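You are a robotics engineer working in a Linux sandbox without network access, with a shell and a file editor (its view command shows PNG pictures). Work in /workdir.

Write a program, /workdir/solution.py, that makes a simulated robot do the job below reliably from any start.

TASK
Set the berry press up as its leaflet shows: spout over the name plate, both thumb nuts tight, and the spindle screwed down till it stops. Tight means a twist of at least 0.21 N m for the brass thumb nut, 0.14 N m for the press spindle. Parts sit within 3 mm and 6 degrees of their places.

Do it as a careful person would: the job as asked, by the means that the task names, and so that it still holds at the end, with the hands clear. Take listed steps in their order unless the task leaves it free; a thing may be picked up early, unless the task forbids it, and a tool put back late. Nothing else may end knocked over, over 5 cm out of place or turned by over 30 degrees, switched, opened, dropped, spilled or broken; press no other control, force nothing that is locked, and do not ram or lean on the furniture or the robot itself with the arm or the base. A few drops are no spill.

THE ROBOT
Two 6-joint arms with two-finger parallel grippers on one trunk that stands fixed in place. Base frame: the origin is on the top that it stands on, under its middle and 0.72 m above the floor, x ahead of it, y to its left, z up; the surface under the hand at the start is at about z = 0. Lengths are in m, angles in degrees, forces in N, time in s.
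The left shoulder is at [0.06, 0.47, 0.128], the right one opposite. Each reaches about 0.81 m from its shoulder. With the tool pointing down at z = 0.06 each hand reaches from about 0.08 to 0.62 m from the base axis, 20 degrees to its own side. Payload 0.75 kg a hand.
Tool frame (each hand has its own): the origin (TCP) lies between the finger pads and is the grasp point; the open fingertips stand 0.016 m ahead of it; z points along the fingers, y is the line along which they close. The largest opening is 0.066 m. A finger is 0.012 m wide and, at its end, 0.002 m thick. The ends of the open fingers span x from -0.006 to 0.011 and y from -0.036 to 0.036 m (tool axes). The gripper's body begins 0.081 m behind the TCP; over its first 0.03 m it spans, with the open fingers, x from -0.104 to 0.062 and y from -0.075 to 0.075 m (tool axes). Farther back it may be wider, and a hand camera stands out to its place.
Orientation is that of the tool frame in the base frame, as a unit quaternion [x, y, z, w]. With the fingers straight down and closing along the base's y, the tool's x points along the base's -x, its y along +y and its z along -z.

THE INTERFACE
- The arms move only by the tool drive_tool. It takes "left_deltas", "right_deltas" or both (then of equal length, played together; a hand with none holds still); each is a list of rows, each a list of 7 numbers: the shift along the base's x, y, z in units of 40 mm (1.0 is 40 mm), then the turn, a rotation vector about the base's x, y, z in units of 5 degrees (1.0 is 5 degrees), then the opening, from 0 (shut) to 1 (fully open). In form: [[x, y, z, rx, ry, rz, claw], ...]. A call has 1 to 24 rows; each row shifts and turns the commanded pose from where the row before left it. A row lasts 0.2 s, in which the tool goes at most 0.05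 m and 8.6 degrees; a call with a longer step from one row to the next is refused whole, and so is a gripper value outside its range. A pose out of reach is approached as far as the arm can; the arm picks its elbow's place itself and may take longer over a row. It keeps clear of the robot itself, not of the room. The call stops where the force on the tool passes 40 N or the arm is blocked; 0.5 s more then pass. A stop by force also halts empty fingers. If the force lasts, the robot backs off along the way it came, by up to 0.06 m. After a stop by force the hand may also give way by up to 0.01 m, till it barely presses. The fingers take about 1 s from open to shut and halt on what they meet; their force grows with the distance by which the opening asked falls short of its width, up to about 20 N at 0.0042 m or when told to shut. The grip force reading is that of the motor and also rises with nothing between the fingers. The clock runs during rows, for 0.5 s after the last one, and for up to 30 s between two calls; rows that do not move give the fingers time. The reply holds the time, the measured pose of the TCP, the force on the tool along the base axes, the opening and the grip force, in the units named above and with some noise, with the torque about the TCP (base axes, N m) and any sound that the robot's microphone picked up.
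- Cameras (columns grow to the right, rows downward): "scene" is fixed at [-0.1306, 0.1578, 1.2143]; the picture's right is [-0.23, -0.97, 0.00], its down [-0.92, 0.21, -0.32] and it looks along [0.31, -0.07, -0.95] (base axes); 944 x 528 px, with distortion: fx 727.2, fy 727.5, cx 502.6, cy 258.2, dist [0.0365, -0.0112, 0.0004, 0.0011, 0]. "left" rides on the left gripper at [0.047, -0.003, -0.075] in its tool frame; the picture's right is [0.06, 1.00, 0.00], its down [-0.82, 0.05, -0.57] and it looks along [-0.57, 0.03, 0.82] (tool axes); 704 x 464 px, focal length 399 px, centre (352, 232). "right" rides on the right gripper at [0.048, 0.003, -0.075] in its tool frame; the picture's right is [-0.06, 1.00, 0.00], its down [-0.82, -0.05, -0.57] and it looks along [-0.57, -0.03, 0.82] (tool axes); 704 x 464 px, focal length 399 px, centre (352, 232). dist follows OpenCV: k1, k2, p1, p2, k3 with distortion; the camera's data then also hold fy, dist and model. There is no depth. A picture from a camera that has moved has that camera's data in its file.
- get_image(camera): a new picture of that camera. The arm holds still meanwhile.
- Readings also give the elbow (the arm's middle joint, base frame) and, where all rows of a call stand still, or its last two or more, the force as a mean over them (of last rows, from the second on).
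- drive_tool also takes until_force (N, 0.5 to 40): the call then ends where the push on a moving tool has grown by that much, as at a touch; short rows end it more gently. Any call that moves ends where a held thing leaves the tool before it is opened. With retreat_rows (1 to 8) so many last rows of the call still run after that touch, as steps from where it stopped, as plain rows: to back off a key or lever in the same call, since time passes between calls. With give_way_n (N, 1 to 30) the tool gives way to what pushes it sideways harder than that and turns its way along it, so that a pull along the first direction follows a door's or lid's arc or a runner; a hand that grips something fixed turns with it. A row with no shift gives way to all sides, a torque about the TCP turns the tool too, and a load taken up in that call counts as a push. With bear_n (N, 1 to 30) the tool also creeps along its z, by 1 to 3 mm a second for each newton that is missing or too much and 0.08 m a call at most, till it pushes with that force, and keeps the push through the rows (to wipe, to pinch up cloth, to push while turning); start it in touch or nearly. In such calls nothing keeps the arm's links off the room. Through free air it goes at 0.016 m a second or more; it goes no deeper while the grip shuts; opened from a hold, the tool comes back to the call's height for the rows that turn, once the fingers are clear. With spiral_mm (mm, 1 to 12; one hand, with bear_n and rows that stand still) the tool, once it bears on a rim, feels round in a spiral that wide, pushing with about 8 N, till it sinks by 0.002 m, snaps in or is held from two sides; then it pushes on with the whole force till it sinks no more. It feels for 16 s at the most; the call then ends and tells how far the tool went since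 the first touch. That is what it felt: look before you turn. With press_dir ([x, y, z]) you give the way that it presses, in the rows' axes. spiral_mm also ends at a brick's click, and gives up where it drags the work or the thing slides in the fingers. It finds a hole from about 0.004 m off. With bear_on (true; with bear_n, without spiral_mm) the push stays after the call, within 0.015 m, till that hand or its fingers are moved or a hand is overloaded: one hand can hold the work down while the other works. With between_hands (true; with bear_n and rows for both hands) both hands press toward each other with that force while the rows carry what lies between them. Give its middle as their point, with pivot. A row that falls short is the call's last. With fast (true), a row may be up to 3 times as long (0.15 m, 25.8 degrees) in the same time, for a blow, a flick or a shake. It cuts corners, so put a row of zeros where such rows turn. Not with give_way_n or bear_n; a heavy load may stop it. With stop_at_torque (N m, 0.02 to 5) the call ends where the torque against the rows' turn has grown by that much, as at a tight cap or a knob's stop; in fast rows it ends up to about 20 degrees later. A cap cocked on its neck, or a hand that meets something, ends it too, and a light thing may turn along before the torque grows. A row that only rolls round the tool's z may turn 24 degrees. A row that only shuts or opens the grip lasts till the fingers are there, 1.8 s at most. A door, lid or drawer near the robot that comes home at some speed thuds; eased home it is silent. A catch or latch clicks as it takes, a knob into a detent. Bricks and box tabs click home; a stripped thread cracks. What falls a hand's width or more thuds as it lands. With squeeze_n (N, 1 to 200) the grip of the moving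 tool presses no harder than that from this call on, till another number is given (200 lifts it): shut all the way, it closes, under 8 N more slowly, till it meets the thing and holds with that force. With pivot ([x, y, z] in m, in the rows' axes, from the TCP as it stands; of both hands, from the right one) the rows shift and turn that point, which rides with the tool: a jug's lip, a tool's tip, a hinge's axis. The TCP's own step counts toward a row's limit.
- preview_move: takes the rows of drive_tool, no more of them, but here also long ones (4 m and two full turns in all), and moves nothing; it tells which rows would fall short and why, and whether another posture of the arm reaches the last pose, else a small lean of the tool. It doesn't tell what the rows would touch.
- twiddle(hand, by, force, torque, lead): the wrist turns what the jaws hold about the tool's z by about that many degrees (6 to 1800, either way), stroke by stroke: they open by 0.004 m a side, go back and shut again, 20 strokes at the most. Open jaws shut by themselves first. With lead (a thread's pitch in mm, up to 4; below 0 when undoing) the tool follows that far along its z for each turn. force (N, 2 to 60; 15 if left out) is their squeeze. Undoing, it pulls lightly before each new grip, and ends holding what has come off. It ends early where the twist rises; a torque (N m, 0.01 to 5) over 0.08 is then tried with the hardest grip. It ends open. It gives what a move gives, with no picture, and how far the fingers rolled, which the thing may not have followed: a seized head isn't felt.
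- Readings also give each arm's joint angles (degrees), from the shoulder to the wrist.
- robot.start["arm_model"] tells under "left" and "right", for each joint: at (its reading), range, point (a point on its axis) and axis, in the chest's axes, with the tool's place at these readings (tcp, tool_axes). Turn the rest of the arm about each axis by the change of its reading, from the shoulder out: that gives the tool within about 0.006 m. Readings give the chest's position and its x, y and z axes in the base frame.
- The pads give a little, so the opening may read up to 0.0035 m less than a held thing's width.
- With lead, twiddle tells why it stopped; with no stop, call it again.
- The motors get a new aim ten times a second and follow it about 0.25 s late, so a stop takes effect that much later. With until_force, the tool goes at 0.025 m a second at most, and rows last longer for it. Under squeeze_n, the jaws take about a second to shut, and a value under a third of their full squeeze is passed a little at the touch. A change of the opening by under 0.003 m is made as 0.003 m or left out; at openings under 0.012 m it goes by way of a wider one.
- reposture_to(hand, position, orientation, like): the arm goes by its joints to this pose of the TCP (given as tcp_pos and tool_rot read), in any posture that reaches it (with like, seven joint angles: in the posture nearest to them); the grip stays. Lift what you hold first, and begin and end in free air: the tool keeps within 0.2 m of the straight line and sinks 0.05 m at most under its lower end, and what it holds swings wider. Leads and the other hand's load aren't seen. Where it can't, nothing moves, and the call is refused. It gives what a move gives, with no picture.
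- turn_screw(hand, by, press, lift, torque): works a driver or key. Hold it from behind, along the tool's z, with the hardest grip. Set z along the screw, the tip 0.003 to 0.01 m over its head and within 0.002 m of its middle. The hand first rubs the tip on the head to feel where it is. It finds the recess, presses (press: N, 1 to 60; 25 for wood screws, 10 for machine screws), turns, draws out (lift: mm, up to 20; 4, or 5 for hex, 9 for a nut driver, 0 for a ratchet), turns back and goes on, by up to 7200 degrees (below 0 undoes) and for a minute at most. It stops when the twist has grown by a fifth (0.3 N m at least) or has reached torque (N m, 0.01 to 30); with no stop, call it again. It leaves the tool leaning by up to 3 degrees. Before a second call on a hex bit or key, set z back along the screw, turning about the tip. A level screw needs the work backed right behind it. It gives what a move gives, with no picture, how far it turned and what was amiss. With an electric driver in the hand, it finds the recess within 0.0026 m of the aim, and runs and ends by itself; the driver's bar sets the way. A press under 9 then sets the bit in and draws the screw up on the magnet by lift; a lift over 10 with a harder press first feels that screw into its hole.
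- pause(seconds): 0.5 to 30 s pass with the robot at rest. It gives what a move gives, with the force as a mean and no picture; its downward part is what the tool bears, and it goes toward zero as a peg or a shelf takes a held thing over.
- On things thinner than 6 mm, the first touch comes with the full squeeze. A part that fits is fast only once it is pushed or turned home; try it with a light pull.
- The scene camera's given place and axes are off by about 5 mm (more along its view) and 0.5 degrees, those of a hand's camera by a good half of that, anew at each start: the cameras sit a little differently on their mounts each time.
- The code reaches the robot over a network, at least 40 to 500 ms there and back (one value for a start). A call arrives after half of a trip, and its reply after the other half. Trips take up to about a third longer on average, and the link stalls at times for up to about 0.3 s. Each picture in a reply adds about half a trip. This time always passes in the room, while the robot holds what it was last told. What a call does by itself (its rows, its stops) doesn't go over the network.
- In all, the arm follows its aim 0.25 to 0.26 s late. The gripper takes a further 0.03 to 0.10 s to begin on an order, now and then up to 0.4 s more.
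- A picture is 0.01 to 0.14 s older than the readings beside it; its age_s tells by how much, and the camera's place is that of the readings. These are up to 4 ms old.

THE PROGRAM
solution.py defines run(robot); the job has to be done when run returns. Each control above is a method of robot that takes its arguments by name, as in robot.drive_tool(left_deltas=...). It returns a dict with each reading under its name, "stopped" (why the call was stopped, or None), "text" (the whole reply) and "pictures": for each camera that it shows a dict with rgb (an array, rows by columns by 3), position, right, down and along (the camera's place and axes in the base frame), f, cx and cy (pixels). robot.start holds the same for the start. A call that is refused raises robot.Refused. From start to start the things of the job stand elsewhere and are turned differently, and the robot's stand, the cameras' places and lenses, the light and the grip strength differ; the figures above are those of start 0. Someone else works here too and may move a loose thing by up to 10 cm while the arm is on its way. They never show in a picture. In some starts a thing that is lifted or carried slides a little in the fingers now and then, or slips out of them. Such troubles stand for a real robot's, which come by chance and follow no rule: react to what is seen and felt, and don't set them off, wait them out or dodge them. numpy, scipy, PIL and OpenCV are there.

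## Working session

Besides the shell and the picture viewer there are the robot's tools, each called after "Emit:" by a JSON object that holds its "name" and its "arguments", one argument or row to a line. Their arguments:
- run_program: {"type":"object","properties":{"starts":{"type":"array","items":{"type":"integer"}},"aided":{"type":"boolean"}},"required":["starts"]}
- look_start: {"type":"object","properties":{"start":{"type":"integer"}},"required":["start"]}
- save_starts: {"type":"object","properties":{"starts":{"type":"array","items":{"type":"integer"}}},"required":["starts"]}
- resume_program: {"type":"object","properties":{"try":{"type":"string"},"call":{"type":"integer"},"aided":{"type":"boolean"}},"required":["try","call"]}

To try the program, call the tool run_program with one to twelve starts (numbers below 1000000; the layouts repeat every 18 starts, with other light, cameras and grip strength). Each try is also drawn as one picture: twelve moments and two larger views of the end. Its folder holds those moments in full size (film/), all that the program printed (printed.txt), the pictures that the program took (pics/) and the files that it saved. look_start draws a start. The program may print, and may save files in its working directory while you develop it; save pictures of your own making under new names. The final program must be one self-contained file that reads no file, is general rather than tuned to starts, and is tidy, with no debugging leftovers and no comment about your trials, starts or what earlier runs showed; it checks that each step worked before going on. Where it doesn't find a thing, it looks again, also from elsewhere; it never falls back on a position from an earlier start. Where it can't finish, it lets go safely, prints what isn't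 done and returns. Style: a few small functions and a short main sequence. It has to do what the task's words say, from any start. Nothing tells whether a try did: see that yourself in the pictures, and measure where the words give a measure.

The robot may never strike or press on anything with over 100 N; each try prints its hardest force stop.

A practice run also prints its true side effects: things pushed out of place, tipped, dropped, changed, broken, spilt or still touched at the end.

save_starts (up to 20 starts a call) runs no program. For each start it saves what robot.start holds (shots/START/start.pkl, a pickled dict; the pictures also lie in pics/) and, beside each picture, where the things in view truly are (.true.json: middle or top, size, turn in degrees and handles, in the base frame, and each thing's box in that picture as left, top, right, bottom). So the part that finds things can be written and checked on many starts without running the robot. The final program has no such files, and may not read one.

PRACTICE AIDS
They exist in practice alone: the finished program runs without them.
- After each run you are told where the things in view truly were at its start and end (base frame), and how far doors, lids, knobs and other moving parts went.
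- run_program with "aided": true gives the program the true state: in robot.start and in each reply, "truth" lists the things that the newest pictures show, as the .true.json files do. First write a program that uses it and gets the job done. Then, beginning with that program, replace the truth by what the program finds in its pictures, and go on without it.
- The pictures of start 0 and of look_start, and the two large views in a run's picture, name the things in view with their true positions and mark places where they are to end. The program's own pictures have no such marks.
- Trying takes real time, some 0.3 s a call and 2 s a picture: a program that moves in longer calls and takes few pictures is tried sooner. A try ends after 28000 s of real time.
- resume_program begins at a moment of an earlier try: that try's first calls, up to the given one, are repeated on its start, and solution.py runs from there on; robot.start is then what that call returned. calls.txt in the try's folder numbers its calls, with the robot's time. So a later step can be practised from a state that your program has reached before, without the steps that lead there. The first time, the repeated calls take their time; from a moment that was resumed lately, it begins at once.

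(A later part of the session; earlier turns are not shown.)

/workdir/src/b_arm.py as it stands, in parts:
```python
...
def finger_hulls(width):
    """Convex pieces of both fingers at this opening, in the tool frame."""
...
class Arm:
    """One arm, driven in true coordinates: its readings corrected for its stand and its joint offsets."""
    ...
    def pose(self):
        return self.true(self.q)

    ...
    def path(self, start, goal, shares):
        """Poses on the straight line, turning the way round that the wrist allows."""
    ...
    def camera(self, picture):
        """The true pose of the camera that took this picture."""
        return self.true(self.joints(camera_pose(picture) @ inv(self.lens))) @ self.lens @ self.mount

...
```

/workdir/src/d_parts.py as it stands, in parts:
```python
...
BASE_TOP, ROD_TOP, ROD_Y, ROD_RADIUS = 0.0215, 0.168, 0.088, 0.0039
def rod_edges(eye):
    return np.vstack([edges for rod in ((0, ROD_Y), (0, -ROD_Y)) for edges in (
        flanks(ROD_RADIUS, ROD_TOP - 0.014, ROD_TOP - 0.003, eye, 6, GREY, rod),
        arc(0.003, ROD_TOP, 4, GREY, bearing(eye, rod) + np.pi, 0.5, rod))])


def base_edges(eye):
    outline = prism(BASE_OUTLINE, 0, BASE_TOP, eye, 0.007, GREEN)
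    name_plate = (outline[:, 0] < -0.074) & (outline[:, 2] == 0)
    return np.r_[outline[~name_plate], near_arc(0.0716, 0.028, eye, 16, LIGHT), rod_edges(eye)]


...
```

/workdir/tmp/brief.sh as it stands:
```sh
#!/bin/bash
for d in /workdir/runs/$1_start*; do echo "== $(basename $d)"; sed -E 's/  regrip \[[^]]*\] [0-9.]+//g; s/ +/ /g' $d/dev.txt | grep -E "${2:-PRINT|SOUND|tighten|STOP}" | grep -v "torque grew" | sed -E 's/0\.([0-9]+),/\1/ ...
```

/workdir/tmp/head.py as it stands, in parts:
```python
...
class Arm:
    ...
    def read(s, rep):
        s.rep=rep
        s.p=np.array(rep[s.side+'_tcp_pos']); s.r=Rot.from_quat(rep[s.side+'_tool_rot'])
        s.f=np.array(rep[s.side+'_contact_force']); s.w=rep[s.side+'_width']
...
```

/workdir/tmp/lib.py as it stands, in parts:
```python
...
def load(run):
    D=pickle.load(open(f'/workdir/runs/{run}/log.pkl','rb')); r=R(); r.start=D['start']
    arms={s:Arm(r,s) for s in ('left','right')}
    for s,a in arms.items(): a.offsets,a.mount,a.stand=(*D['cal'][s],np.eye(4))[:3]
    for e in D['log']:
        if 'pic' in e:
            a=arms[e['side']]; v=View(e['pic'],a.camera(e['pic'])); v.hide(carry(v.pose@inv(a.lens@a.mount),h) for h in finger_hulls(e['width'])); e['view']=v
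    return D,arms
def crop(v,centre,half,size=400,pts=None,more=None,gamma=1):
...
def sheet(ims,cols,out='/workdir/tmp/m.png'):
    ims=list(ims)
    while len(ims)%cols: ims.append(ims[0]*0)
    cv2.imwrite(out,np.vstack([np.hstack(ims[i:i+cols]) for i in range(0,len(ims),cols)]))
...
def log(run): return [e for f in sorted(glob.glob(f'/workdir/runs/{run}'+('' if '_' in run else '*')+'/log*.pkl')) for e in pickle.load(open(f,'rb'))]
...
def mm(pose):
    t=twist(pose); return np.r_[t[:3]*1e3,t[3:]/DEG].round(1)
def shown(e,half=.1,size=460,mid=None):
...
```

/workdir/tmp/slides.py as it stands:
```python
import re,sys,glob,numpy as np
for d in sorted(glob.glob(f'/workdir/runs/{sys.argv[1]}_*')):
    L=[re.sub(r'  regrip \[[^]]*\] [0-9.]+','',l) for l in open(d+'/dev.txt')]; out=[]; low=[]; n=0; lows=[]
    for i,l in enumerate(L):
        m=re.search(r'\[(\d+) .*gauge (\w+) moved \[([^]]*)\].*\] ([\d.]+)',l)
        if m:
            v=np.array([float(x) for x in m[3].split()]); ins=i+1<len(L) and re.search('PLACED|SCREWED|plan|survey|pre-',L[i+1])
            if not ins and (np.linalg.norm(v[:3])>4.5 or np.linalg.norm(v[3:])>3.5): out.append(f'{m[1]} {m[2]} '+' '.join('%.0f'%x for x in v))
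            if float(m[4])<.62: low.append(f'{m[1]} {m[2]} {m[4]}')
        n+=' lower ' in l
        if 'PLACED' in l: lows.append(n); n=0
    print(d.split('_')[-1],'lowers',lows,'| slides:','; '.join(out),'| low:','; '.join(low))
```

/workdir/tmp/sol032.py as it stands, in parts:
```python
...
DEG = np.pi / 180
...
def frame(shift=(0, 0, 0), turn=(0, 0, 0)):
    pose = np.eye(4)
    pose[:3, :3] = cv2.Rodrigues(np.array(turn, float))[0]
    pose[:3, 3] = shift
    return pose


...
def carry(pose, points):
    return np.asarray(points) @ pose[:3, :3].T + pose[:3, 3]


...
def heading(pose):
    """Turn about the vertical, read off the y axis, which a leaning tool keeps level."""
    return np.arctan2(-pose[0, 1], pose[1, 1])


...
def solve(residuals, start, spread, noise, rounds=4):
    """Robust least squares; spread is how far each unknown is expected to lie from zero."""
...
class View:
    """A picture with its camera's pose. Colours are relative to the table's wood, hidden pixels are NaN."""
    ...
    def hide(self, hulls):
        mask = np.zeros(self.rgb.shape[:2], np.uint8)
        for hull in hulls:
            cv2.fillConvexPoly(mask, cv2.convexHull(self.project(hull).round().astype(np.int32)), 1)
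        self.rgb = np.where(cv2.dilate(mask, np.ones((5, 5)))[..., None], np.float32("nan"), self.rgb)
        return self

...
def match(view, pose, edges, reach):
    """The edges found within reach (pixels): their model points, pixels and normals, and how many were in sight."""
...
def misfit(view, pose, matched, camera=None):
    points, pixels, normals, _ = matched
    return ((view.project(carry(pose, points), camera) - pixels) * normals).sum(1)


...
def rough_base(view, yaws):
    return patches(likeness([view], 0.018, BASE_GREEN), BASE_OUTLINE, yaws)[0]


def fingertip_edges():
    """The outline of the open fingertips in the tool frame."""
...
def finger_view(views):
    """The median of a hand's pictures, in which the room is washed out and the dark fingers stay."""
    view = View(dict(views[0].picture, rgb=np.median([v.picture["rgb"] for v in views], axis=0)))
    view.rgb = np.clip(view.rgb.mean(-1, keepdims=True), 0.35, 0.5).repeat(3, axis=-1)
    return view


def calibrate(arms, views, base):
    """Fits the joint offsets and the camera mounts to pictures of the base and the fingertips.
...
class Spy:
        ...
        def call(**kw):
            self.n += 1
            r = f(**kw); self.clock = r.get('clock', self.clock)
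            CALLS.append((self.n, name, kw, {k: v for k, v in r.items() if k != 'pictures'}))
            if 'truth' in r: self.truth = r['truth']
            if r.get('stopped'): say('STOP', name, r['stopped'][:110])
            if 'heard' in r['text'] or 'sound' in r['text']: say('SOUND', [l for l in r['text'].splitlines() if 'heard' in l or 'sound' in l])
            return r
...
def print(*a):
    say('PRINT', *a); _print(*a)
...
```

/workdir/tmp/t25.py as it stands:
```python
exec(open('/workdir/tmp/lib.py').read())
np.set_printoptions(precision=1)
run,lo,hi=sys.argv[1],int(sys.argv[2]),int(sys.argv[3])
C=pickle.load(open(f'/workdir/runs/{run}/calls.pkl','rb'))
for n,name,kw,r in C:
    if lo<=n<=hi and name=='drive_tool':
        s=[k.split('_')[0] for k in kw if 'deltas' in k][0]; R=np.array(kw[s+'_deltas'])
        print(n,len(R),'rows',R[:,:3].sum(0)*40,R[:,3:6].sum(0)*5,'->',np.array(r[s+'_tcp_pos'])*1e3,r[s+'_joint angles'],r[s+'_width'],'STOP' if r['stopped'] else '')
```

Emit:
{"name": "run_program", "arguments": {
  "starts": [20,22,23,24,25,32]
}}

```text
start 20: the program ran to its end; ended at 1559 s after 974 calls; force stops 0; side effects: none; picture: runs/033_start20/film.png
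truly, at the start (base frame, m): juice pan middle [0.177, 0.124, 0.013], turned -126.0 degrees; slatted press drum middle [0.301, 0.391, 0.038], turned -73.0 degrees; pressing plate middle [0.444, 0.274, 0.018], turned -105.0 degrees; pressure block middle [0.413, 0.131, 0.02], turned -51.0 degrees; red yoke middle [0.113, -0.181, 0.012], turned -118.0 degrees; oak column middle [0.32, -0.255, 0.082], turned -97.0 degrees; oak column middle [0.313, -0.315, 0.082], turned -97.0 degrees; press spindle middle [0.303, -0.399, 0.047], turned -97.0 degrees; brass thumb nut middle [0.214, -0.256, 0.008], turned -72.0 degrees; brass thumb nut middle [0.174, -0.354, 0.008], turned -91.0 degrees; spindle holder middle [0.311, -0.33, 0.023], turned -97.0 degrees; press leaflet middle [0.615, 0.313, 0.133], turned -100.0 degrees; carousel leaflet middle [0.463, -0.487, 0.133], turned 80.0 degrees
truly, at the end (base frame, m): juice pan middle [0.252, -0.024, 0.037], turned -101.0 degrees; slatted press drum middle [0.268, -0.028, 0.066], turned -122.0 degrees; pressing plate middle [0.268, -0.027, 0.096], turned -115.0 degrees; pressure block middle [0.268, -0.028, 0.11], turned -10.0 degrees; red yoke middle [0.268, -0.027, 0.148], turned -100.0 degrees; oak column middle [0.283, 0.061, 0.08], turned -48.0 degrees; oak column middle [0.252, -0.113, 0.08], turned -4.0 degrees; press spindle middle [0.268, -0.027, 0.174], turned -55.0 degrees; brass thumb nut middle [0.253, -0.113, 0.162], turned -14.0 degrees; brass thumb nut middle [0.283, 0.06, 0.162], turned 6.0 degrees; spindle holder middle [0.311, -0.33, 0.023], turned -97.0 degrees
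Trying again: the block is no longer where it was seen.

start 22: the program ran to its end; ended at 1860 s after 1201 calls; force stops 0; side effects: none; picture: runs/033_start22/film.png
truly, at the start (base frame, m): juice pan middle [0.14, 0.194, 0.013], turned -85.0 degrees; slatted press drum middle [0.307, 0.401, 0.038], turned -80.0 degrees; pressing plate middle [0.433, 0.288, 0.018], turned -109.0 degrees; pressure block middle [0.333, 0.16, 0.02], turned -61.0 degrees; red yoke middle [0.126, -0.149, 0.012], turned -94.0 degrees; oak column middle [0.298, -0.278, 0.082], turned -101.0 degrees; oak column middle [0.286, -0.337, 0.082], turned -101.0 degrees; press spindle middle [0.269, -0.42, 0.047], turned -101.0 degrees; brass thumb nut middle [0.294, -0.192, 0.008], turned -64.0 degrees; brass thumb nut middle [0.176, -0.289, 0.008], turned -94.0 degrees; spindle holder middle [0.283, -0.352, 0.023], turned -101.0 degrees; carousel leaflet middle [0.425, -0.47, 0.133], turned 78.0 degrees; press leaflet middle [0.605, 0.307, 0.133], turned -102.0 degrees; sheep turntable middle [0.645, -0.291, 0.084], turned 78.0 degrees
truly, at the end (base frame, m): juice pan middle [0.23, 0.0, 0.037], turned -102.0 degrees; slatted press drum middle [0.246, -0.006, 0.066], turned -150.0 degrees; pressing plate middle [0.247, -0.004, 0.096], turned -114.0 degrees; pressure block middle [0.247, -0.003, 0.11], turned -12.0 degrees; red yoke middle [0.245, -0.003, 0.148], turned -102.0 degrees; oak column middle [0.264, 0.083, 0.08], turned -9.0 degrees; oak column middle [0.228, -0.09, 0.08], turned -6.0 degrees; press spindle middle [0.245, -0.003, 0.174], turned -101.0 degrees; brass thumb nut middle [0.228, -0.089, 0.162], turned -45.0 degrees; brass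 thumb nut middle [0.264, 0.083, 0.163], turned -66.0 degrees; spindle holder middle [0.282, -0.352, 0.023], turned -101.0 degrees; carousel leaflet middle [0.425, -0.47, 0.133], turned 78.0 degrees
Trying again: the pan slipped out of the fingers.
Trying again: the pan slipped out of the fingers.

start 23: the program ran to its end; ended at 1708 s after 947 calls; force stops 0; side effects: none; picture: runs/033_start23/film.png
truly, at the start (base frame, m): juice pan middle [0.158, 0.201, 0.013], turned -124.0 degrees; slatted press drum middle [0.255, 0.43, 0.038], turned -90.0 degrees; pressing plate middle [0.431, 0.355, 0.018], turned -103.0 degrees; pressure block middle [0.451, 0.158, 0.02], turned -81.0 degrees; red yoke middle [0.116, -0.214, 0.012], turned -91.0 degrees; oak column middle [0.346, -0.251, 0.082], turned -93.0 degrees; oak column middle [0.343, -0.311, 0.082], turned -93.0 degrees; press spindle middle [0.338, -0.396, 0.047], turned -93.0 degrees; brass thumb nut middle [0.257, -0.187, 0.008], turned -114.0 degrees; brass thumb nut middle [0.176, -0.301, 0.008], turned -80.0 degrees; spindle holder middle [0.342, -0.326, 0.023], turned -93.0 degrees; carousel leaflet middle [0.502, -0.428, 0.133], turned 85.0 degrees
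truly, at the end (base frame, m): juice pan middle [0.255, 0.018, 0.037], turned -96.0 degrees; slatted press drum middle [0.271, 0.016, 0.066], turned -166.0 degrees; pressing plate middle [0.271, 0.016, 0.096], turned -123.0 degrees; pressure block middle [0.27, 0.015, 0.11], turned -95.0 degrees; red yoke middle [0.27, 0.015, 0.148], turned -95.0 degrees; oak column middle [0.263, -0.071, 0.08], turned -1.0 degrees; oak column middle [0.279, 0.104, 0.08], turned -113.0 degrees; press spindle middle [0.27, 0.015, 0.174], turned -51.0 degrees; brass thumb nut middle [0.263, -0.072, 0.162], turned 172.0 degrees; brass thumb nut middle [0.279, 0.103, 0.162], turned -32.0 degrees; spindle holder middle [0.341, -0.326, 0.023], turned -94.0 degrees
Trying again: the yoke is not under the hand.

start 24: the program ran to its end; ended at 1206 s after 903 calls; force stops 0; side effects: bp nut0 on the floor; bp nut1 on the floor; picture: runs/033_start24/film.png
truly, at the start (base frame, m): juice pan middle [0.137, 0.166, 0.013], turned -91.0 degrees; slatted press drum middle [0.216, 0.419, 0.038], turned -119.0 degrees; pressing plate middle [0.303, 0.22, 0.018], turned -99.0 degrees; pressure block middle [0.439, 0.134, 0.02], turned -124.0 degrees; red yoke middle [0.133, -0.23, 0.012], turned -111.0 degrees; oak column middle [0.324, -0.256, 0.082], turned -106.0 degrees; oak column middle [0.307, -0.314, 0.082], turned -106.0 degrees; press spindle middle [0.283, -0.396, 0.047], turned -106.0 degrees; brass thumb nut middle [0.257, -0.172, 0.008], turned -111.0 degrees; brass thumb nut middle [0.227, -0.242, 0.008], turned -132.0 degrees; carousel leaflet middle [0.471, -0.45, 0.133], turned 83.0 degrees; spindle holder middle [0.303, -0.329, 0.023], turned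 -106.0 degrees; green cross middle [0.656, -0.413, 0.006], turned 128.0 degrees; sheep turntable middle [0.677, -0.255, 0.084], turned 83.0 degrees
truly, at the end (base frame, m): juice pan middle [0.24, 0.004, 0.037], turned -98.0 degrees; slatted press drum middle [0.257, 0.002, 0.066], turned -174.0 degrees; pressing plate middle [0.258, 0.002, 0.096], turned -108.0 degrees; pressure block middle [0.258, 0.002, 0.11], turned -97.0 degrees; red yoke middle [0.257, 0.001, 0.148], turned -97.0 degrees; oak column middle [0.268, 0.089, 0.08], turned -38.0 degrees; oak column middle [0.245, -0.085, 0.08], turned -96.0 degrees; press spindle middle [0.283, -0.396, 0.047], turned -106.0 degrees; spindle holder middle [0.303, -0.329, 0.023], turned -106.0 degrees
Trying again: the plate is not under the hand.
Trying again: the block slipped out of the fingers.
Trying again: the nut is no longer where it was seen.
Trying again: the nut is no longer where it was seen.
Trying again: the nut is no longer where it was seen.
Trying again: the nut is no longer where it was seen.
Stopped: the nut could not be set.
Not set: nut, nut, spindle
Not tight: nut, nut, spindle

start 25: the program ran to its end; ended at 1379 s after 1129 calls; force stops 0; side effects: none; picture: runs/033_start25/film.png
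truly, at the start (base frame, m): juice pan middle [0.119, 0.168, 0.013], turned -114.0 degrees; slatted press drum middle [0.282, 0.393, 0.038], turned -123.0 degrees; pressing plate middle [0.381, 0.367, 0.018], turned -91.0 degrees; pressure block middle [0.35, 0.163, 0.02], turned -52.0 degrees; red yoke middle [0.1, -0.171, 0.012], turned -103.0 degrees; oak column middle [0.34, -0.237, 0.082], turned -87.0 degrees; oak column middle [0.343, -0.296, 0.082], turned -87.0 degrees; press spindle middle [0.347, -0.381, 0.047], turned -87.0 degrees; brass thumb nut middle [0.24, -0.217, 0.008], turned -90.0 degrees; brass thumb nut middle [0.18, -0.286, 0.008], turned -67.0 degrees; spindle holder middle [0.343, -0.311, 0.023], turned -87.0 degrees; carousel leaflet middle [0.528, -0.417, 0.133], turned 90.0 degrees
truly, at the end (base frame, m): juice pan middle [0.24, 0.001, 0.037], turned -91.0 degrees; slatted press drum middle [0.254, 0.0, 0.066], turned 161.0 degrees; pressing plate middle [0.254, 0.0, 0.096], turned -92.0 degrees; pressure block middle [0.253, 0.0, 0.11], turned 0.0 degrees; red yoke middle [0.1, -0.171, 0.012], turned -103.0 degrees; oak column middle [0.249, -0.244, 0.023], turned -22.0 degrees; oak column middle [0.204, -0.302, 0.01], turned 160.0 degrees; press spindle middle [0.345, -0.382, 0.047], turned -86.0 degrees; brass thumb nut middle [0.24, -0.216, 0.008], turned -90.0 degrees; brass thumb nut middle [0.179, -0.286, 0.008], turned -67.0 degrees; spindle holder middle [0.34, -0.312, 0.023], turned -86.0 degrees
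Trying again: the column does not go home.
Trying again: the column does not go home.
Trying again: the column does not go home.
Trying again: the column does not go home.
Trying again: the column was not found.
Trying again: the column was not found.
Stopped: the column could not be set.
Not set: column, column, yoke, nut, nut, spindle
Not tight: nut, nut, spindle

start 32: the program ran to its end; ended at 1616 s after 991 calls; force stops 0; side effects: none; picture: runs/033_start32/film.png
truly, at the start (base frame, m): juice pan middle [0.209, 0.195, 0.013], turned -94.0 degrees; slatted press drum middle [0.29, 0.416, 0.038], turned -115.0 degrees; pressing plate middle [0.377, 0.361, 0.018], turned -104.0 degrees; pressure block middle [0.343, 0.258, 0.02], turned -96.0 degrees; red yoke middle [0.193, -0.24, 0.012], turned -75.0 degrees; oak column middle [0.38, -0.222, 0.082], turned -98.0 degrees; press spindle middle [0.359, -0.366, 0.047], turned -98.0 degrees; brass thumb nut middle [0.285, -0.199, 0.008], turned -92.0 degrees; brass thumb nut middle [0.276, -0.329, 0.008], turned -91.0 degrees; spindle holder middle [0.369, -0.297, 0.023], turned -98.0 degrees; carousel leaflet middle [0.534, -0.405, 0.133], turned 90.0 degrees
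truly, at the end (base frame, m): juice pan middle [0.246, 0.016, 0.037], turned -91.0 degrees; slatted press drum middle [0.263, 0.015, 0.066], turned 165.0 degrees; pressing plate middle [0.263, 0.015, 0.096], turned -122.0 degrees; pressure block middle [0.262, 0.014, 0.11], turned -90.0 degrees; red yoke middle [0.262, 0.015, 0.148], turned -90.0 degrees; oak column middle [0.262, -0.072, 0.08], turned -68.0 degrees; oak column middle [0.263, 0.104, 0.08], turned -69.0 degrees; press spindle middle [0.262, 0.015, 0.174], turned -87.0 degrees; brass thumb nut middle [0.262, -0.073, 0.162], turned 1.0 degrees; brass thumb nut middle [0.262, 0.103, 0.162], turned -5.0 degrees; spindle holder middle [0.369, -0.297, 0.023], turned -98.0 degrees
```

```bash
cd /workdir; python3 tmp/slides.py 033 | cut -c1-600; sed 's/  */ /g' runs/033_start24/dev.txt | awk '/PLACED yoke/{p=1} p' | head -40 | cut -c1-220
```

```text
start20 lowers [1, 1, 2, 1, 1, 1, 1, 1, 1, 1] | slides: 71 pan 3 -5 -1 -0 2 -5; 611 nut 1 -1 0 0 -0 -6; 618 nut 0 -0 -0 -0 -0 10; 877 spindle 6 5 1 4 -5 1; 884 spindle -4 -3 2 -2 3 -0 | low: 
start22 lowers [1, 1, 4, 3, 1, 1, 1, 1, 1, 1] | slides: 128 pan 3 0 -6 1 -4 1; 186 drum -1 3 2 0 1 -5; 273 plate 5 -0 8 2 -7 -0; 287 plate 1 -0 4 3 -6 0; 308 plate -4 1 -8 -4 0 -0; 1056 spindle 6 5 0 4 -4 1; 1063 spindle -6 -4 1 -3 4 -0 | low: 273 plate 0.56; 287 plate 0.53
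start23 lowers [1, 1, 3, 1, 1, 1, 1, 1, 1, 1] | slides: 70 pan 4 -6 -1 -1 1 -4; 842 spindle -2 -1 6 -1 0 0 | low: 
start24 lowers [1, 3, 1, 2, 1, 4, 1] | slides: 68 pan 7 1 -0 1 -2 2; 127 drum 2 12 1 8 -3 12; 134 drum -3 -6 -3 0 1 -3; 475 column -2 4 2 2 -0 0; 506 column 3 0 8 -0 -3 0; 563 column 3 -0 -0 0 -5 1; 710 nut 4 -0 -4 -0 -2 9; 762 nut 0 -1 0 -1 -3 8; 900 nut -0 2 -7 1 -2 -0 | low: 127 drum 0.6; 229 plate 0.6; 729 nut 0.55; 800 nut 0.41; 824 nut 0.43; 849 nut 0.44; 873 nut 0.44; 900 nut 0.44
start25 lowers [1, 1, 5, 4] | slides: 68 pan -3 5 -5 3 -1 -4; 75 pan 5 -8 5 -1 -0 -2; 125 drum -2 -11 -2 -4 -0 4; 133 drum 1 2 2 2 -1 3; 354 block 7 1 -3 1 -4 1; 374 block -6 0 4 -0 2 -0; 503 column 6 -2 -0 0 1 -0; 655 column 5 0 2 1 1 -0; 682 column 6 -1 1 0 -3 -0; 817 column 6 -1 -1 1 1 -0; 973 column 6 -0 -4 1 2 -0 | low: 194 plate 0.5; 216 plate 0.52; 227 plate 0.58; 268 plate 0.51; 291 plate 0.61; 302 plate 0.57; 354 block 0.61; 381 block 0.61
start32 lowers [1, 1, 6, 1, 1, 1, 1, 1, 1, 1] | slides: 68 pan 3 -4 -1 0 -3 4; 124 drum -1 -4 5 -0 1 6; 211 plate 7 -0 6 0 -6 -0; 227 plate 2 -0 5 0 -5 0; 247 plate -6 1 -4 -1 -2 0; 279 plate 1 -0 8 3 -5 0; 286 plate 0 2 -3 3 -6 1; 309 plate -0 -0 -3 -6 1 -0; 643 nut 0 -0 -0 -1 -1 13; 776 nut 0 -0 -0 -0 -0 -4 | low: 211 plate 0.56; 227 plate 0.52; 279 plate 0.5; 286 plate 0.53; 333 plate 0.56
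[672 878s] PLACED yoke [ -1. 1.2 136. 0.1 -1.1 -0.6] []
[681 889s] survey nut:(228 -242 0.90 0.97),(257 -172 0.86 0.96),(263 145 0.44 0.68) spindle:(287 -396 0.72 0.93)
[684 896s] close [-1. -0.2 0.2 -0. 0. 10. ] 0.9
[684 896s] plan nut 1.26 tilt 30 yaws 2 53
[687 902s] pre-grasp [-0.9 -0.9 1.9 -0. -0.1 1.2] 0.79
[692 908s] gripped 0.0286
[703 924s] gauge nut moved [ 1.2 -0.5 0.5 -0.4 -3. 1.1] at [ 2.7 89.7 195.8 1.1 -3.3 60.8] 0.86
[710 931s] gauge nut moved [ 3.5 -0.2 -4.1 -0.2 -1.7 9. ] at [ 2.9 88.7 183.6 0.3 -1.4 69.3] 0.67
[718 940s] lower (1.4 1.8 16.2) (-0.8 0.9 8.4) (-0.3 -1.2 5.1) (1.2 -0.8 4.7) (1.2 -0.9 4.7) (0.7 -1.0 4.1) (-1.3 0.1 -1.4)
[729 953s] gauge nut moved [-4.2 -0.8 -1.9 -6.2 -1.6 -1.3] at [ -1.4 84. 158.1 -4.7 -4.7 58.6] 0.55
[739 968s] survey nut:(257 -173 0.90 0.97),(264 121 0.36 0.70) spindle:(285 -397 0.81 0.83)
[742 976s] close [-0.6 0.2 -0.3 -0. 0. 3.7] 0.9
[742 976s] plan nut 1.32 tilt 30 yaws 26 53
[745 980s] pre-grasp [-1. -0.4 1.2 -0. -0.2 -0.8] 0.85
[752 988s] gripped 0.0286
[762 1003s] gauge nut moved [ 0.5 -0.8 0.4 -0.6 -2.6 8.5] at [ 2.7 86.1 195.2 0.6 -2.4 68.1] 0.82
[769 1010s] gauge nut moved [-0.4 0.1 0.1 -0.4 0.2 1.4] at [ -0.2 88.3 185.3 -0.9 0.2 69.8] 0.87
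[789 1030s] SOUND ['heard: thud']
[789 1030s] lower (-0.3 0.5 17.0) (0.1 0.5 16.9) (0.5 -0.5 16.0) (0.7 -0.3 14.1) (1.9 -0.9 12.3) (2.0 -0.8 9.4) (1.3 -1.0 9.4) (-0.1 -0.6 8.8) (-0.4 -0.6 7.5) (-1.9 -0.0 7.3) (-2.0 0.1 7.3) (-0.8 -0.3 6.7) (0.5 -0.3 5.9)
[790 1032s] SOUND ['heard: thud']
[791 1032s] SOUND ['heard: thud']
[792 1034s] SOUND ['heard: thud']
[800 1043s] gauge nut moved [ 6.3 2.1 -2.9 -2.3 -6.7 13.7] at [ 1.4 94.5 157.1 1.5 -7.4 73.6] 0.41
[810 1060s] survey nut:(258 134 0.35 0.64) spindle:(287 -396 0.73 0.92)
[813 1067s] close [ 1.3 -2.7 0.2 -0. -0. -0.6] 0.4
[813 1067s] PRINT Trying again: the nut is no longer where it was seen.
[824 1081s] gauge nut moved [-0.3 2.5 -5.4 1.9 -2.7 -3.2] at [ -2.3 89. 154.6 3.1 -1.5 56.8] 0.43
[834 1096s] survey nut:(267 124 0.37 0.66) spindle:(285 -397 0.80 0.84)
[838 1105s] close [-4.4 3.4 -0.4 0. -0. 24.6] 0.39
[838 1105s] PRINT Trying again: the nut is no longer where it was seen.
[849 1118s] gauge nut moved [ 0.8 1.6 -6.1 -0.1 -5.1 1.7] at [ -1. 89.5 153.9 2.6 -4.7 61.7] 0.44
[859 1136s] survey nut:(264 144 0.39 0.69) spindle:(287 -396 0.73 0.93)
[862 1143s] close [ 6. -0.7 -0.2 0. 0. 5.1] 0.36
[862 1143s] PRINT Trying again: the nut is no longer where it was seen.
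[873 1157s] gauge nut moved [ 1.1 1.8 -6.2 0.8 -4.6 -1.9] at [ -1. 89.8 153.8 3.1 -3.7 58.1] 0.44
[883 1173s] survey nut:(261 118 0.36 0.66) spindle:(285 -397 0.77 0.81)
[886 1180s] close [ 5.5 5.2 0.3 0. -0. 7.7] 0.44
[886 1180s] PRINT Trying again: the nut is no longer where it was seen.
[900 1197s] gauge nut moved [-0.4 1.5 -6.7 1.1 -1.6 -0.1] at [ -1.5 88.3 153.3 1.8 -0.8 59.9] 0.44
[901 1201s] PRINT Stopped: the nut could not be set.
```

```bash
cd /workdir && grep calib runs/033_start25/dev.txt | sed 's/  */ /g'; sed 's/  */ /g' runs/033_start25/dev.txt | awk '/PLACED block/{p=1} p' | head -24 | cut -c1-250
```

```text
[39 63s] calib [251.1 6.6 0. 0. 0. 0.9] [array([-1.5, 0.4, 1.2, 6. , -0.3, 3.9]), array([-0.3, -0. , -0.1, 3. , 0.2, 0.1])]
[471 613s] PLACED block [ 0.4 -0.5 88.3 0.3 -0.8 -90.2] []
[480 624s] survey column:(343 -290 0.69 0.93),(338 -232 0.48 0.94) yoke:(98 -166 0.84 0.96),(75 -276 0.35 0.58),(121 -55 0.36 0.50) nut:(179 -282 0.93 0.95),(239 -211 0.88 0.94),(102 -159 0.54 0.76) spindle:(349 -376 0.62 0.95)
[483 631s] close [-1.4 -0. -0.3 -0.1 0.1 0. ] 0.91
[483 631s] plan column 2.02 tilt 45 yaws 60 31
[486 636s] pre-grasp [-1.4 0.6 2.7 -0. 0.3 -0. ] 0.84
[493 644s] gripped 0.0186
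[503 660s] gauge column moved [ 6. -2.3 -0.1 0.1 1.4 -0.3] at [ 5.2 87.6 192. -0.7 2.3 30.6] 0.86
[510 667s] gauge column moved [ 0.5 0.1 -0.2 0.4 -0.3 0.2] at [ 1.4 88.8 188.1 0.3 -0.3 31. ] 0.85
[518 676s] lower (1.0 1.2 154.4) (0.5 0.1 152.1) (-0.2 -0.6 146.5) (-1.3 -0.6 146.3) (1.7 0.5 146.6) (3.4 0.2 146.7) (2.9 -0.2 146.5)
[528 686s] gauge column moved [-3.7 1.2 0.3 -0.4 2.4 0.4] at [ -3.4 87.9 193.7 -1. 1.8 30.5] 0.85
[535 693s] gauge column moved [ 0.5 0.3 -0.1 0.6 -0.6 -0.2] at [ 0.5 88. 189.1 0.7 -0.3 30.3] 0.86
[543 701s] lower (1.5 0.7 155.8) (0.6 -0.1 151.8) (-0.3 0.1 146.4) (0.2 0.1 146.4) (2.8 0.5 146.6) (2.1 -0.4 146.5) (1.9 -0.6 146.5)
[553 711s] gauge column moved [ 0. 0.9 -0.1 0.7 0.6 -0. ] at [ 0.2 88.4 198.3 0.8 0.2 29.8] 0.85
[560 718s] gauge column moved [-0.7 0.2 0.5 -0.2 -0.2 0.1] at [ -1.9 88.3 190.1 -0.5 -0.3 29.7] 0.87
[568 726s] lower (0.3 -1.1 157.0) (1.5 -0.9 152.7) (0.9 -1.3 146.8) (0.7 -1.7 146.8) (-0.2 -0.6 146.9) (-0.8 1.5 146.7) (1.8 2.8 147.0)
[578 736s] gauge column moved [-1.2 -1.6 -0.4 -0.8 0.6 0.1] at [ -2.8 85.8 193. -0.9 0.6 30.4] 0.87
[586 744s] gauge column moved [-0.5 -0. -2. 0.3 0.6 0. ] at [ -0.7 85.8 185.8 -0.1 0.8 30.4] 0.86
[595 753s] lower (-0.7 0.3 155.5) (0.6 -0.5 150.2) (-0.3 0.7 148.9) (1.8 -0.3 146.4) (1.5 0.2 146.4) (2.1 0.8 146.5) (2.1 0.5 146.4) (2.0 0.3 146.4)
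[618 778s] lower (-3.1 -3.5 158.0) (0.2 -0.1 152.5) (0.6 0.1 149.4) (-2.1 -1.0 141.8) (-0.3 1.1 142.9) (0.7 -1.4 136.3) (-1.7 0.9 132.8) (-0.8 0.2 121.9) (-2.0 -0.7 109.0) (-0.4 -1.0 95.1) (-0.4 -0.6 80.7) (-0.4 0.5 65.5) (-0.4 -0.6 52.9) (-1.5 0.5 3
[618 778s] PRINT Trying again: the column does not go home.
[635 802s] survey column:(334 -232 0.73 0.96),(338 -292 0.67 0.96) yoke:(98 -167 0.75 0.95) nut:(238 -212 0.93 0.95),(179 -283 0.86 0.94),(92 -161 0.60 0.74) spindle:(345 -377 0.64 0.87)
[638 808s] close [ 0.2 0.5 -1.2 -0. 0. 0. ] 0.91
[638 808s] plan column 2.06 tilt 45 yaws -30 31
[641 815s] pre-grasp [-0.6 -0.1 0.3 -0. 0.4 0. ] 0.84
```

```bash
cd /workdir && cat > tmp/shown.py <<'E'
exec(open('/workdir/tmp/lib.py').read())
# shown.py run half size cols mid call...
L={e['n']:e for e in log(sys.argv[1])}
sheet([im for i in sys.argv[6:] for im in shown(L[int(i)],float(sys.argv[2]),int(sys.argv[3]),float(sys.argv[5]))],int(sys.argv[4]))
E
python3 tmp/shown.py 033_start25 .03 500 3 -.008 510 && cp tmp/m.png tmp/a.png && python3 tmp/shown.py 033_start25 .2 500 3 -.02 510 && python3 -c "
import cv2,numpy as np
cv2.imwrite('tmp/m.png',np.vstack([cv2.imread('tmp/a.png'),cv2.imread('tmp/m.png')]))"
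```

```text
(no output)
```

View /workdir/tmp/m.png

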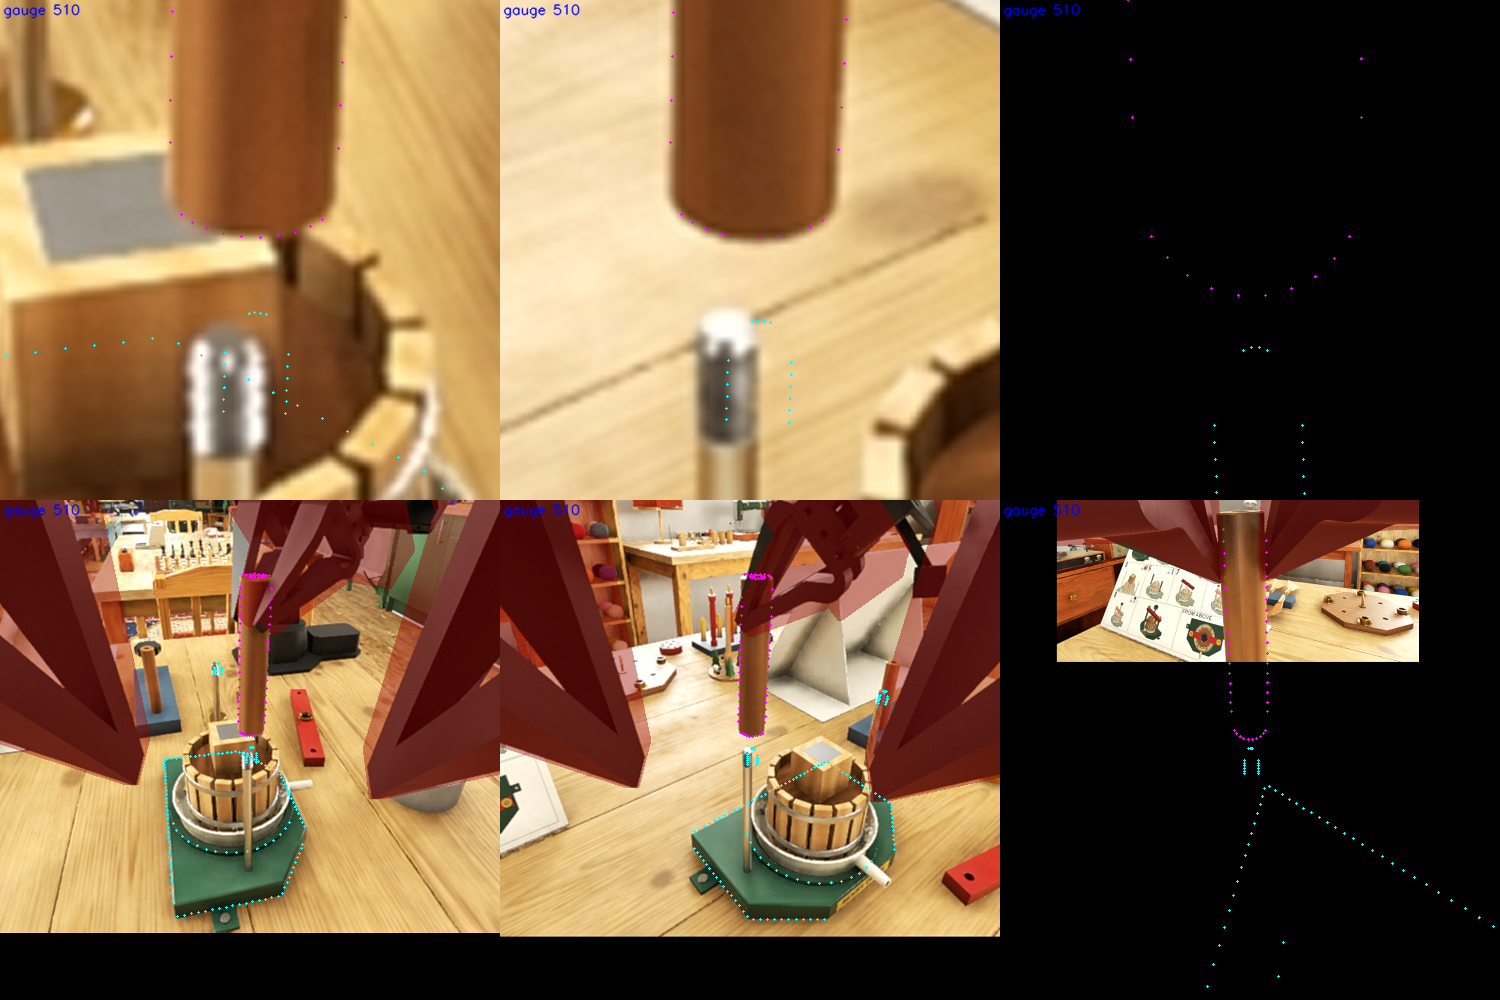

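```bash
cd /workdir && ls runs/033_start25/pics | head -44 | tr '\n' ' '; cat runs/033_start25/pics/002*.json | head -c 600; cat > tmp/cal.py <<'E'
exec(open('/workdir/tmp/lib.py').read())
import json,os
np.set_printoptions(precision=1)
def pics(run,n=20):
    P=[]
    for f in sorted(glob.glob(f'/workdir/runs/{run}/pics/*.png'))[:n]:
        d=json.load(open(f[:-4]+'.json')); d['rgb']=cv2.imread(f)[...,::-1].copy(); d['name']=os.path.basename(f); P.append(d)
    return P
def setup(run):
    st=min((pickle.load(open(f,'rb')) for f in glob.glob(f'/workdir/runs/{run}/state*.pkl')),key=lambda s:s['n'])
    arms=[]
    for d in st['arms']:
        a=Arm.__new__(Arm); a.__dict__.update(d); a.stand,a.offsets,a.mount=np.eye(4),np.zeros(6),np.eye(4); arms.append(a)
    P=[p for p in pics(run) if not p['name'].startswith('000')]
    base,_=rough_base(View(P[0]),np.arange(-40,41,2)*DEG); V=[]
    for p in P[1:17]:
        a=arms['right' in p['name']]; v=View(p,a.camera(p)); v.hide(carry(v.pose@inv(a.lens),h) for h in finger_hulls(.066)); V.append((a,v))
    return arms,V,base,st
def rods(V,base,half=.02,size=200):
    ims=[]
    for y in (ROD_Y,-ROD_Y):
        for a,v in V: ims.append(crop(v,carry(base,(0,y,.16)),half,size,carry(base,rod_edges(carry(inv(base),v.pose[:3,3]))[:,:3])))
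    return ims
E
cat > tmp/t32.py <<'E'
exec(open('/workdir/tmp/cal.py').read())
arms,V,b0,st=setup(sys.argv[1]); print(mm(b0))
t=time.time(); base=calibrate(arms,V,b0); print(mm(base),time.time()-t)
for a in arms: print(a.offsets/DEG,mm(a.mount),mm(frame(-a.shoulder)@a.stand@frame(a.shoulder)))
R=rods(V,base)
W=[cv2.resize(crop(v,carry(base,(0,0,.02)),.14,400,carry(base,base_edges(carry(inv(base),v.pose[:3,3]))[:,:3])),(400,400)) for a,v in V[:8]]
cv2.imwrite('/workdir/tmp/m.png',np.vstack([np.hstack(R[:8]),np.hstack(R[16:24]),np.hstack(W[:4]),np.hstack(W[4:])]))
E
python3 tmp/t32.py 033_start25
```

```text
000_left.json 000_left.png 000_right.json 000_right.png 000_scene.json 000_scene.png 006_scene.json 006_scene.png 008_left.json 008_left.png 011_left.json 011_left.png 013_left.json 013_left.png 016_left.json 016_left.png 018_left.json 018_left.png 021_left.json 021_left.png 023_left.json 023_left.png 025_left.json 025_left.png 029_right.json 029_right.png 032_right.json 032_right.png 034_right.json 034_right.png 037_right.json 037_right.png 039_right.json 039_right.png 042_right.json 042_right.png 044_right.json 044_right.png 046_right.json 046_right.png 052_left.json 052_left.png 055_left.json 055_left.png [250. -10.   0.   0.   0.   0.]
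[251.1   6.6   0.    0.    0.    0.9] 5.492253065109253
[-1.5  0.4  1.2  6.  -0.3  3.9] [  1.4   0.5 -10.1   0.5  -0.1  -0. ] [-0.4 -0.2  3.9 -0.7  0.8  0. ]
[-0.3 -0.  -0.1  3.   0.2  0.1] [ 2.6 -1.5  2.4  0.1 -0.6 -0.1] [ 0.4  0.2 -1.7  0.1 -0.2  0. ]cat: 'runs/033_start25/pics/002*.json': No such file or directory
```

View /workdir/tmp/m.png

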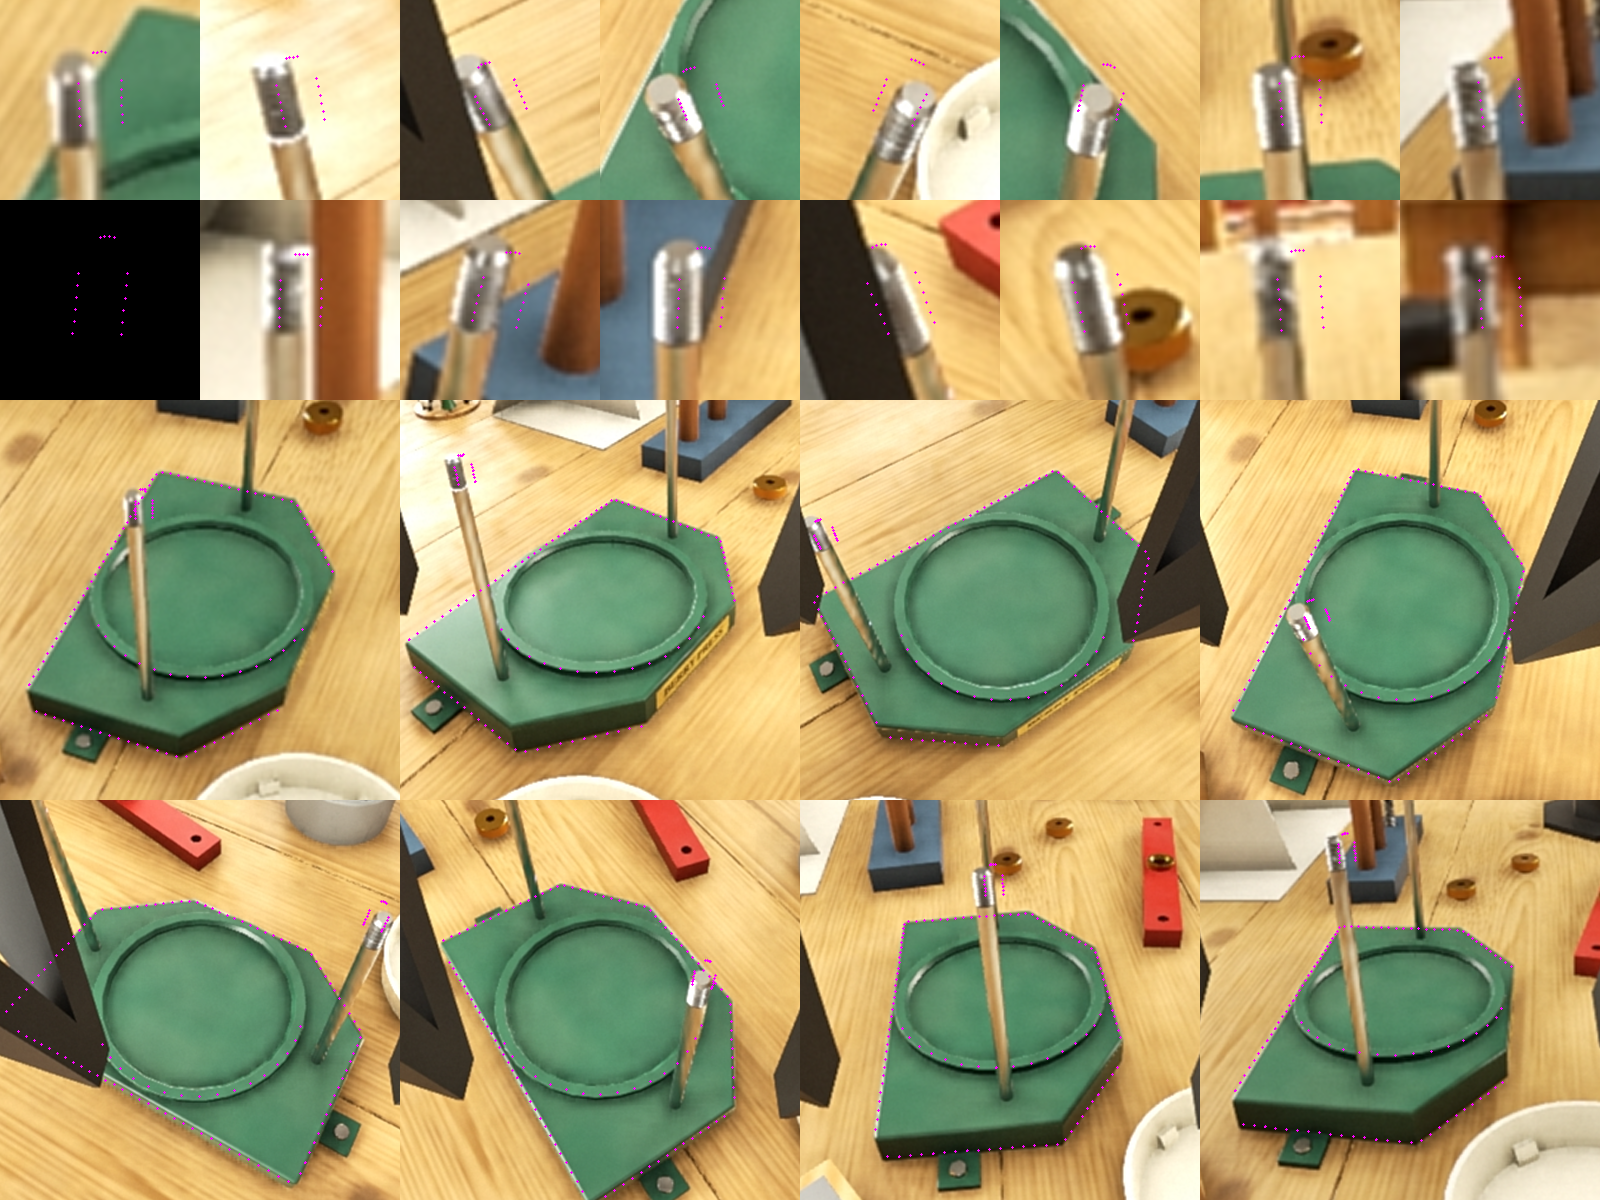

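```bash
cd /workdir && cat > tmp/t33.py <<'E'
exec(open('/workdir/tmp/cal.py').read())
def outline_edges(eye):
    return base_edges(eye)[:-32]
def cal(arms, views, base, sched, verbose=False):
    per_arm = np.r_[np.array([1, 1, 1, 3, 3, 4]) * DEG, [0.003] * 3, [0.3 * DEG] * 3, 0.002, 0.002, 0.003, [0.35 * DEG] * 2]
    spread = np.r_[0.05, 0.05, 0.2, per_arm, per_arm]
    fingers = [finger_view([view for taker, view in views if taker is arm]) for arm in arms]
    def adopt(x):
        for arm, view, own in zip(arms, fingers, x[3:].reshape(2, -1)):
            arm.offsets, arm.mount = own[:6].copy(), frame(own[6:9], own[9:12])
            arm.stand = frame(arm.shoulder + own[12:15], (*own[15:], 0)) @ frame(-arm.shoulder)
            view.pose = arm.lens @ arm.mount
        for arm, view in views:
            view.pose = arm.camera(view.picture)
        return base @ frame((x[0], x[1], 0), (0, 0, x[2]))
    def residuals(x):
        pose = adopt(x)
        return np.concatenate([misfit(view, pose, found) for (_, view), found in zip(views, matches)]
                              + [misfit(view, np.eye(4), found) for view, found in zip(fingers, tips)])
    x = np.zeros(len(spread)); adopt(x)
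    if not hasattr(views[0][1],'rb'):
        for _,view in views: view.rb=rough_base(view, heading(base) + np.arange(-16, 17, 2) * DEG)[0]
    seen_at = [view.rb for _, view in views]
    for reach,edges,n in sched:
        matches = [match(view, pose, edges(carry(inv(pose), view.pose[:3, 3])), reach) for (_, view), pose in zip(views, seen_at)]
        tips = [match(view, np.eye(4), fingertip_edges(), 2.5 * reach) for view in fingers]
        x = solve(residuals, x, spread, noise=reach / 4, rounds=n)
        seen_at = [adopt(x)] * len(views)
    B=seen_at[0]; out=[]
    for a,f in zip(arms,fingers):
        q=[]
        for E in (outline_edges,rod_edges):
            M=[(v,match(v,B,E(carry(inv(B),v.pose[:3,3])),2.5)) for t,v in views if t is a]
            q.append(sum((abs(misfit(v,B,m))<1).sum() for v,m in M)/sum(m[3] for v,m in M))
        m=match(f,np.eye(4),fingertip_edges(),6); q.append((abs(misfit(f,np.eye(4),m))<1.5).sum()/36)
        out.append(f'{a.offsets/DEG} m{mm(a.mount)[:3]} q{(np.array(q)*100).astype(int)}')
    return B,fingers,' '.join(' | '.join(out).split())
OLD=[(12,base_edges,8),(8,base_edges,3),(5,base_edges,3),(3,base_edges,3),(2.5,base_edges,3)]
NEW=[(16,outline_edges,8),(12,outline_edges,3),(6,outline_edges,3),(8,base_edges,3),(5,base_edges,3),(3,base_edges,3),(2.5,base_edges,3)]
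if __name__=='__main__':
  for run in sys.argv[1:]:
    arms,V,b0,st=setup(run)
    for s in (OLD,NEW): print(run[-7:],cal(arms,V,b0,s)[2])
E
python3 tmp/t33.py 033_start25 033_start24 033_start22 033_start23 033_start20 032_start3
```

```text
start25 [-1.6 -0.6 0.5 6.1 0.5 4. ] m[ 1.1 -0.1 -9.9] q[67 17 97] | [-0.4 -0. -0.1 3. 0.2 0.1] m[ 2.6 -1.5 2.4] q[ 82 54 100]
start25 [-1.6 -0.5 0.2 6.1 0.7 4. ] m[ 1.1 0. -10.8] q[ 77 51 100] | [-0.7 0.1 -0.2 3. 0.2 0. ] m[ 2.6 -1.5 2.3] q[ 82 51 100]
start24 [ 0.9 0.3 -0.2 -1.9 0.7 -0.4] m[ 0.1 -4.8 4.7] q[ 79 57 100] | [ 0.5 -0.6 0. -1.2 -0.6 0.5] m[-0.1 0.4 -6.6] q[83 59 80]
start24 [ 0.9 0.3 -0.2 -1.9 0.7 -0.4] m[ 0.1 -4.8 4.7] q[ 80 57 100] | [ 0.5 -0.6 0. -1.2 -0.6 0.5] m[-0.1 0.4 -6.6] q[83 60 80]
start22 [-1.3 -0.2 -0.3 4.2 1.2 0.2] m[-2.4 1.5 -4.7] q[ 77 50 100] | [ 0.7 0.4 0.1 -2.1 0.7 1.4] m[-0.1 4.2 -2.1] q[77 52 83]
start22 [-1.3 -0.2 -0.3 4.2 1.2 0.2] m[-2.5 1.5 -4.7] q[ 77 51 100] | [ 0.7 0.4 0.1 -2.1 0.7 1.4] m[-0.1 4.2 -2.1] q[77 52 83]
start23 [ 0.4 -0.1 -0.7 -1.2 1. 3.1] m[-0.7 -2. 0.4] q[ 81 65 100] | [ 0.2 -0.1 0.1 -1.1 0.9 0.4] m[ 1.2 2.7 -0.9] q[82 68 91]
start23 [ 0.4 -0.1 -0.7 -1.2 1. 3.1] m[-0.8 -2. 0.4] q[ 81 64 100] | [ 0.2 -0.1 0.1 -1.1 0.9 0.4] m[ 1.2 2.7 -0.9] q[82 68 91]
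start20 [-0.9 -0.1 -0.1 0. -2.4 -4.1] m[-0.8 0.2 -0.7] q[ 70 54 100] | [-1.9 -0.1 0.4 3.4 1.7 0.2] m[ 0.5 0.8 -2.2] q[ 82 46 100]
start20 [-0.9 -0.1 -0.1 0. -2.4 -4.1] m[-0.8 0.2 -0.7] q[ 70 54 100] | [-1.9 -0.1 0.4 3.4 1.7 0.2] m[ 0.5 0.8 -2.2] q[ 82 46 100]
_start3 [ 1.3 0.4 0. -2.9 1.4 0.5] m[ 1.3 -0.2 -5.9] q[ 72 55 100] | [-0.6 -0.3 -0.1 1.9 0.9 -0.4] m[1.5 1.3 0.8] q[ 81 49 100]
_start3 [ 1.2 0.3 -0. -2.9 1.5 0.6] m[ 1.3 -0.3 -5.9] q[ 71 57 100] | [-0.4 -0.3 -0.1 1.9 0.9 -0.4] m[1.5 1.3 0.8] q[ 81 49 100]
```

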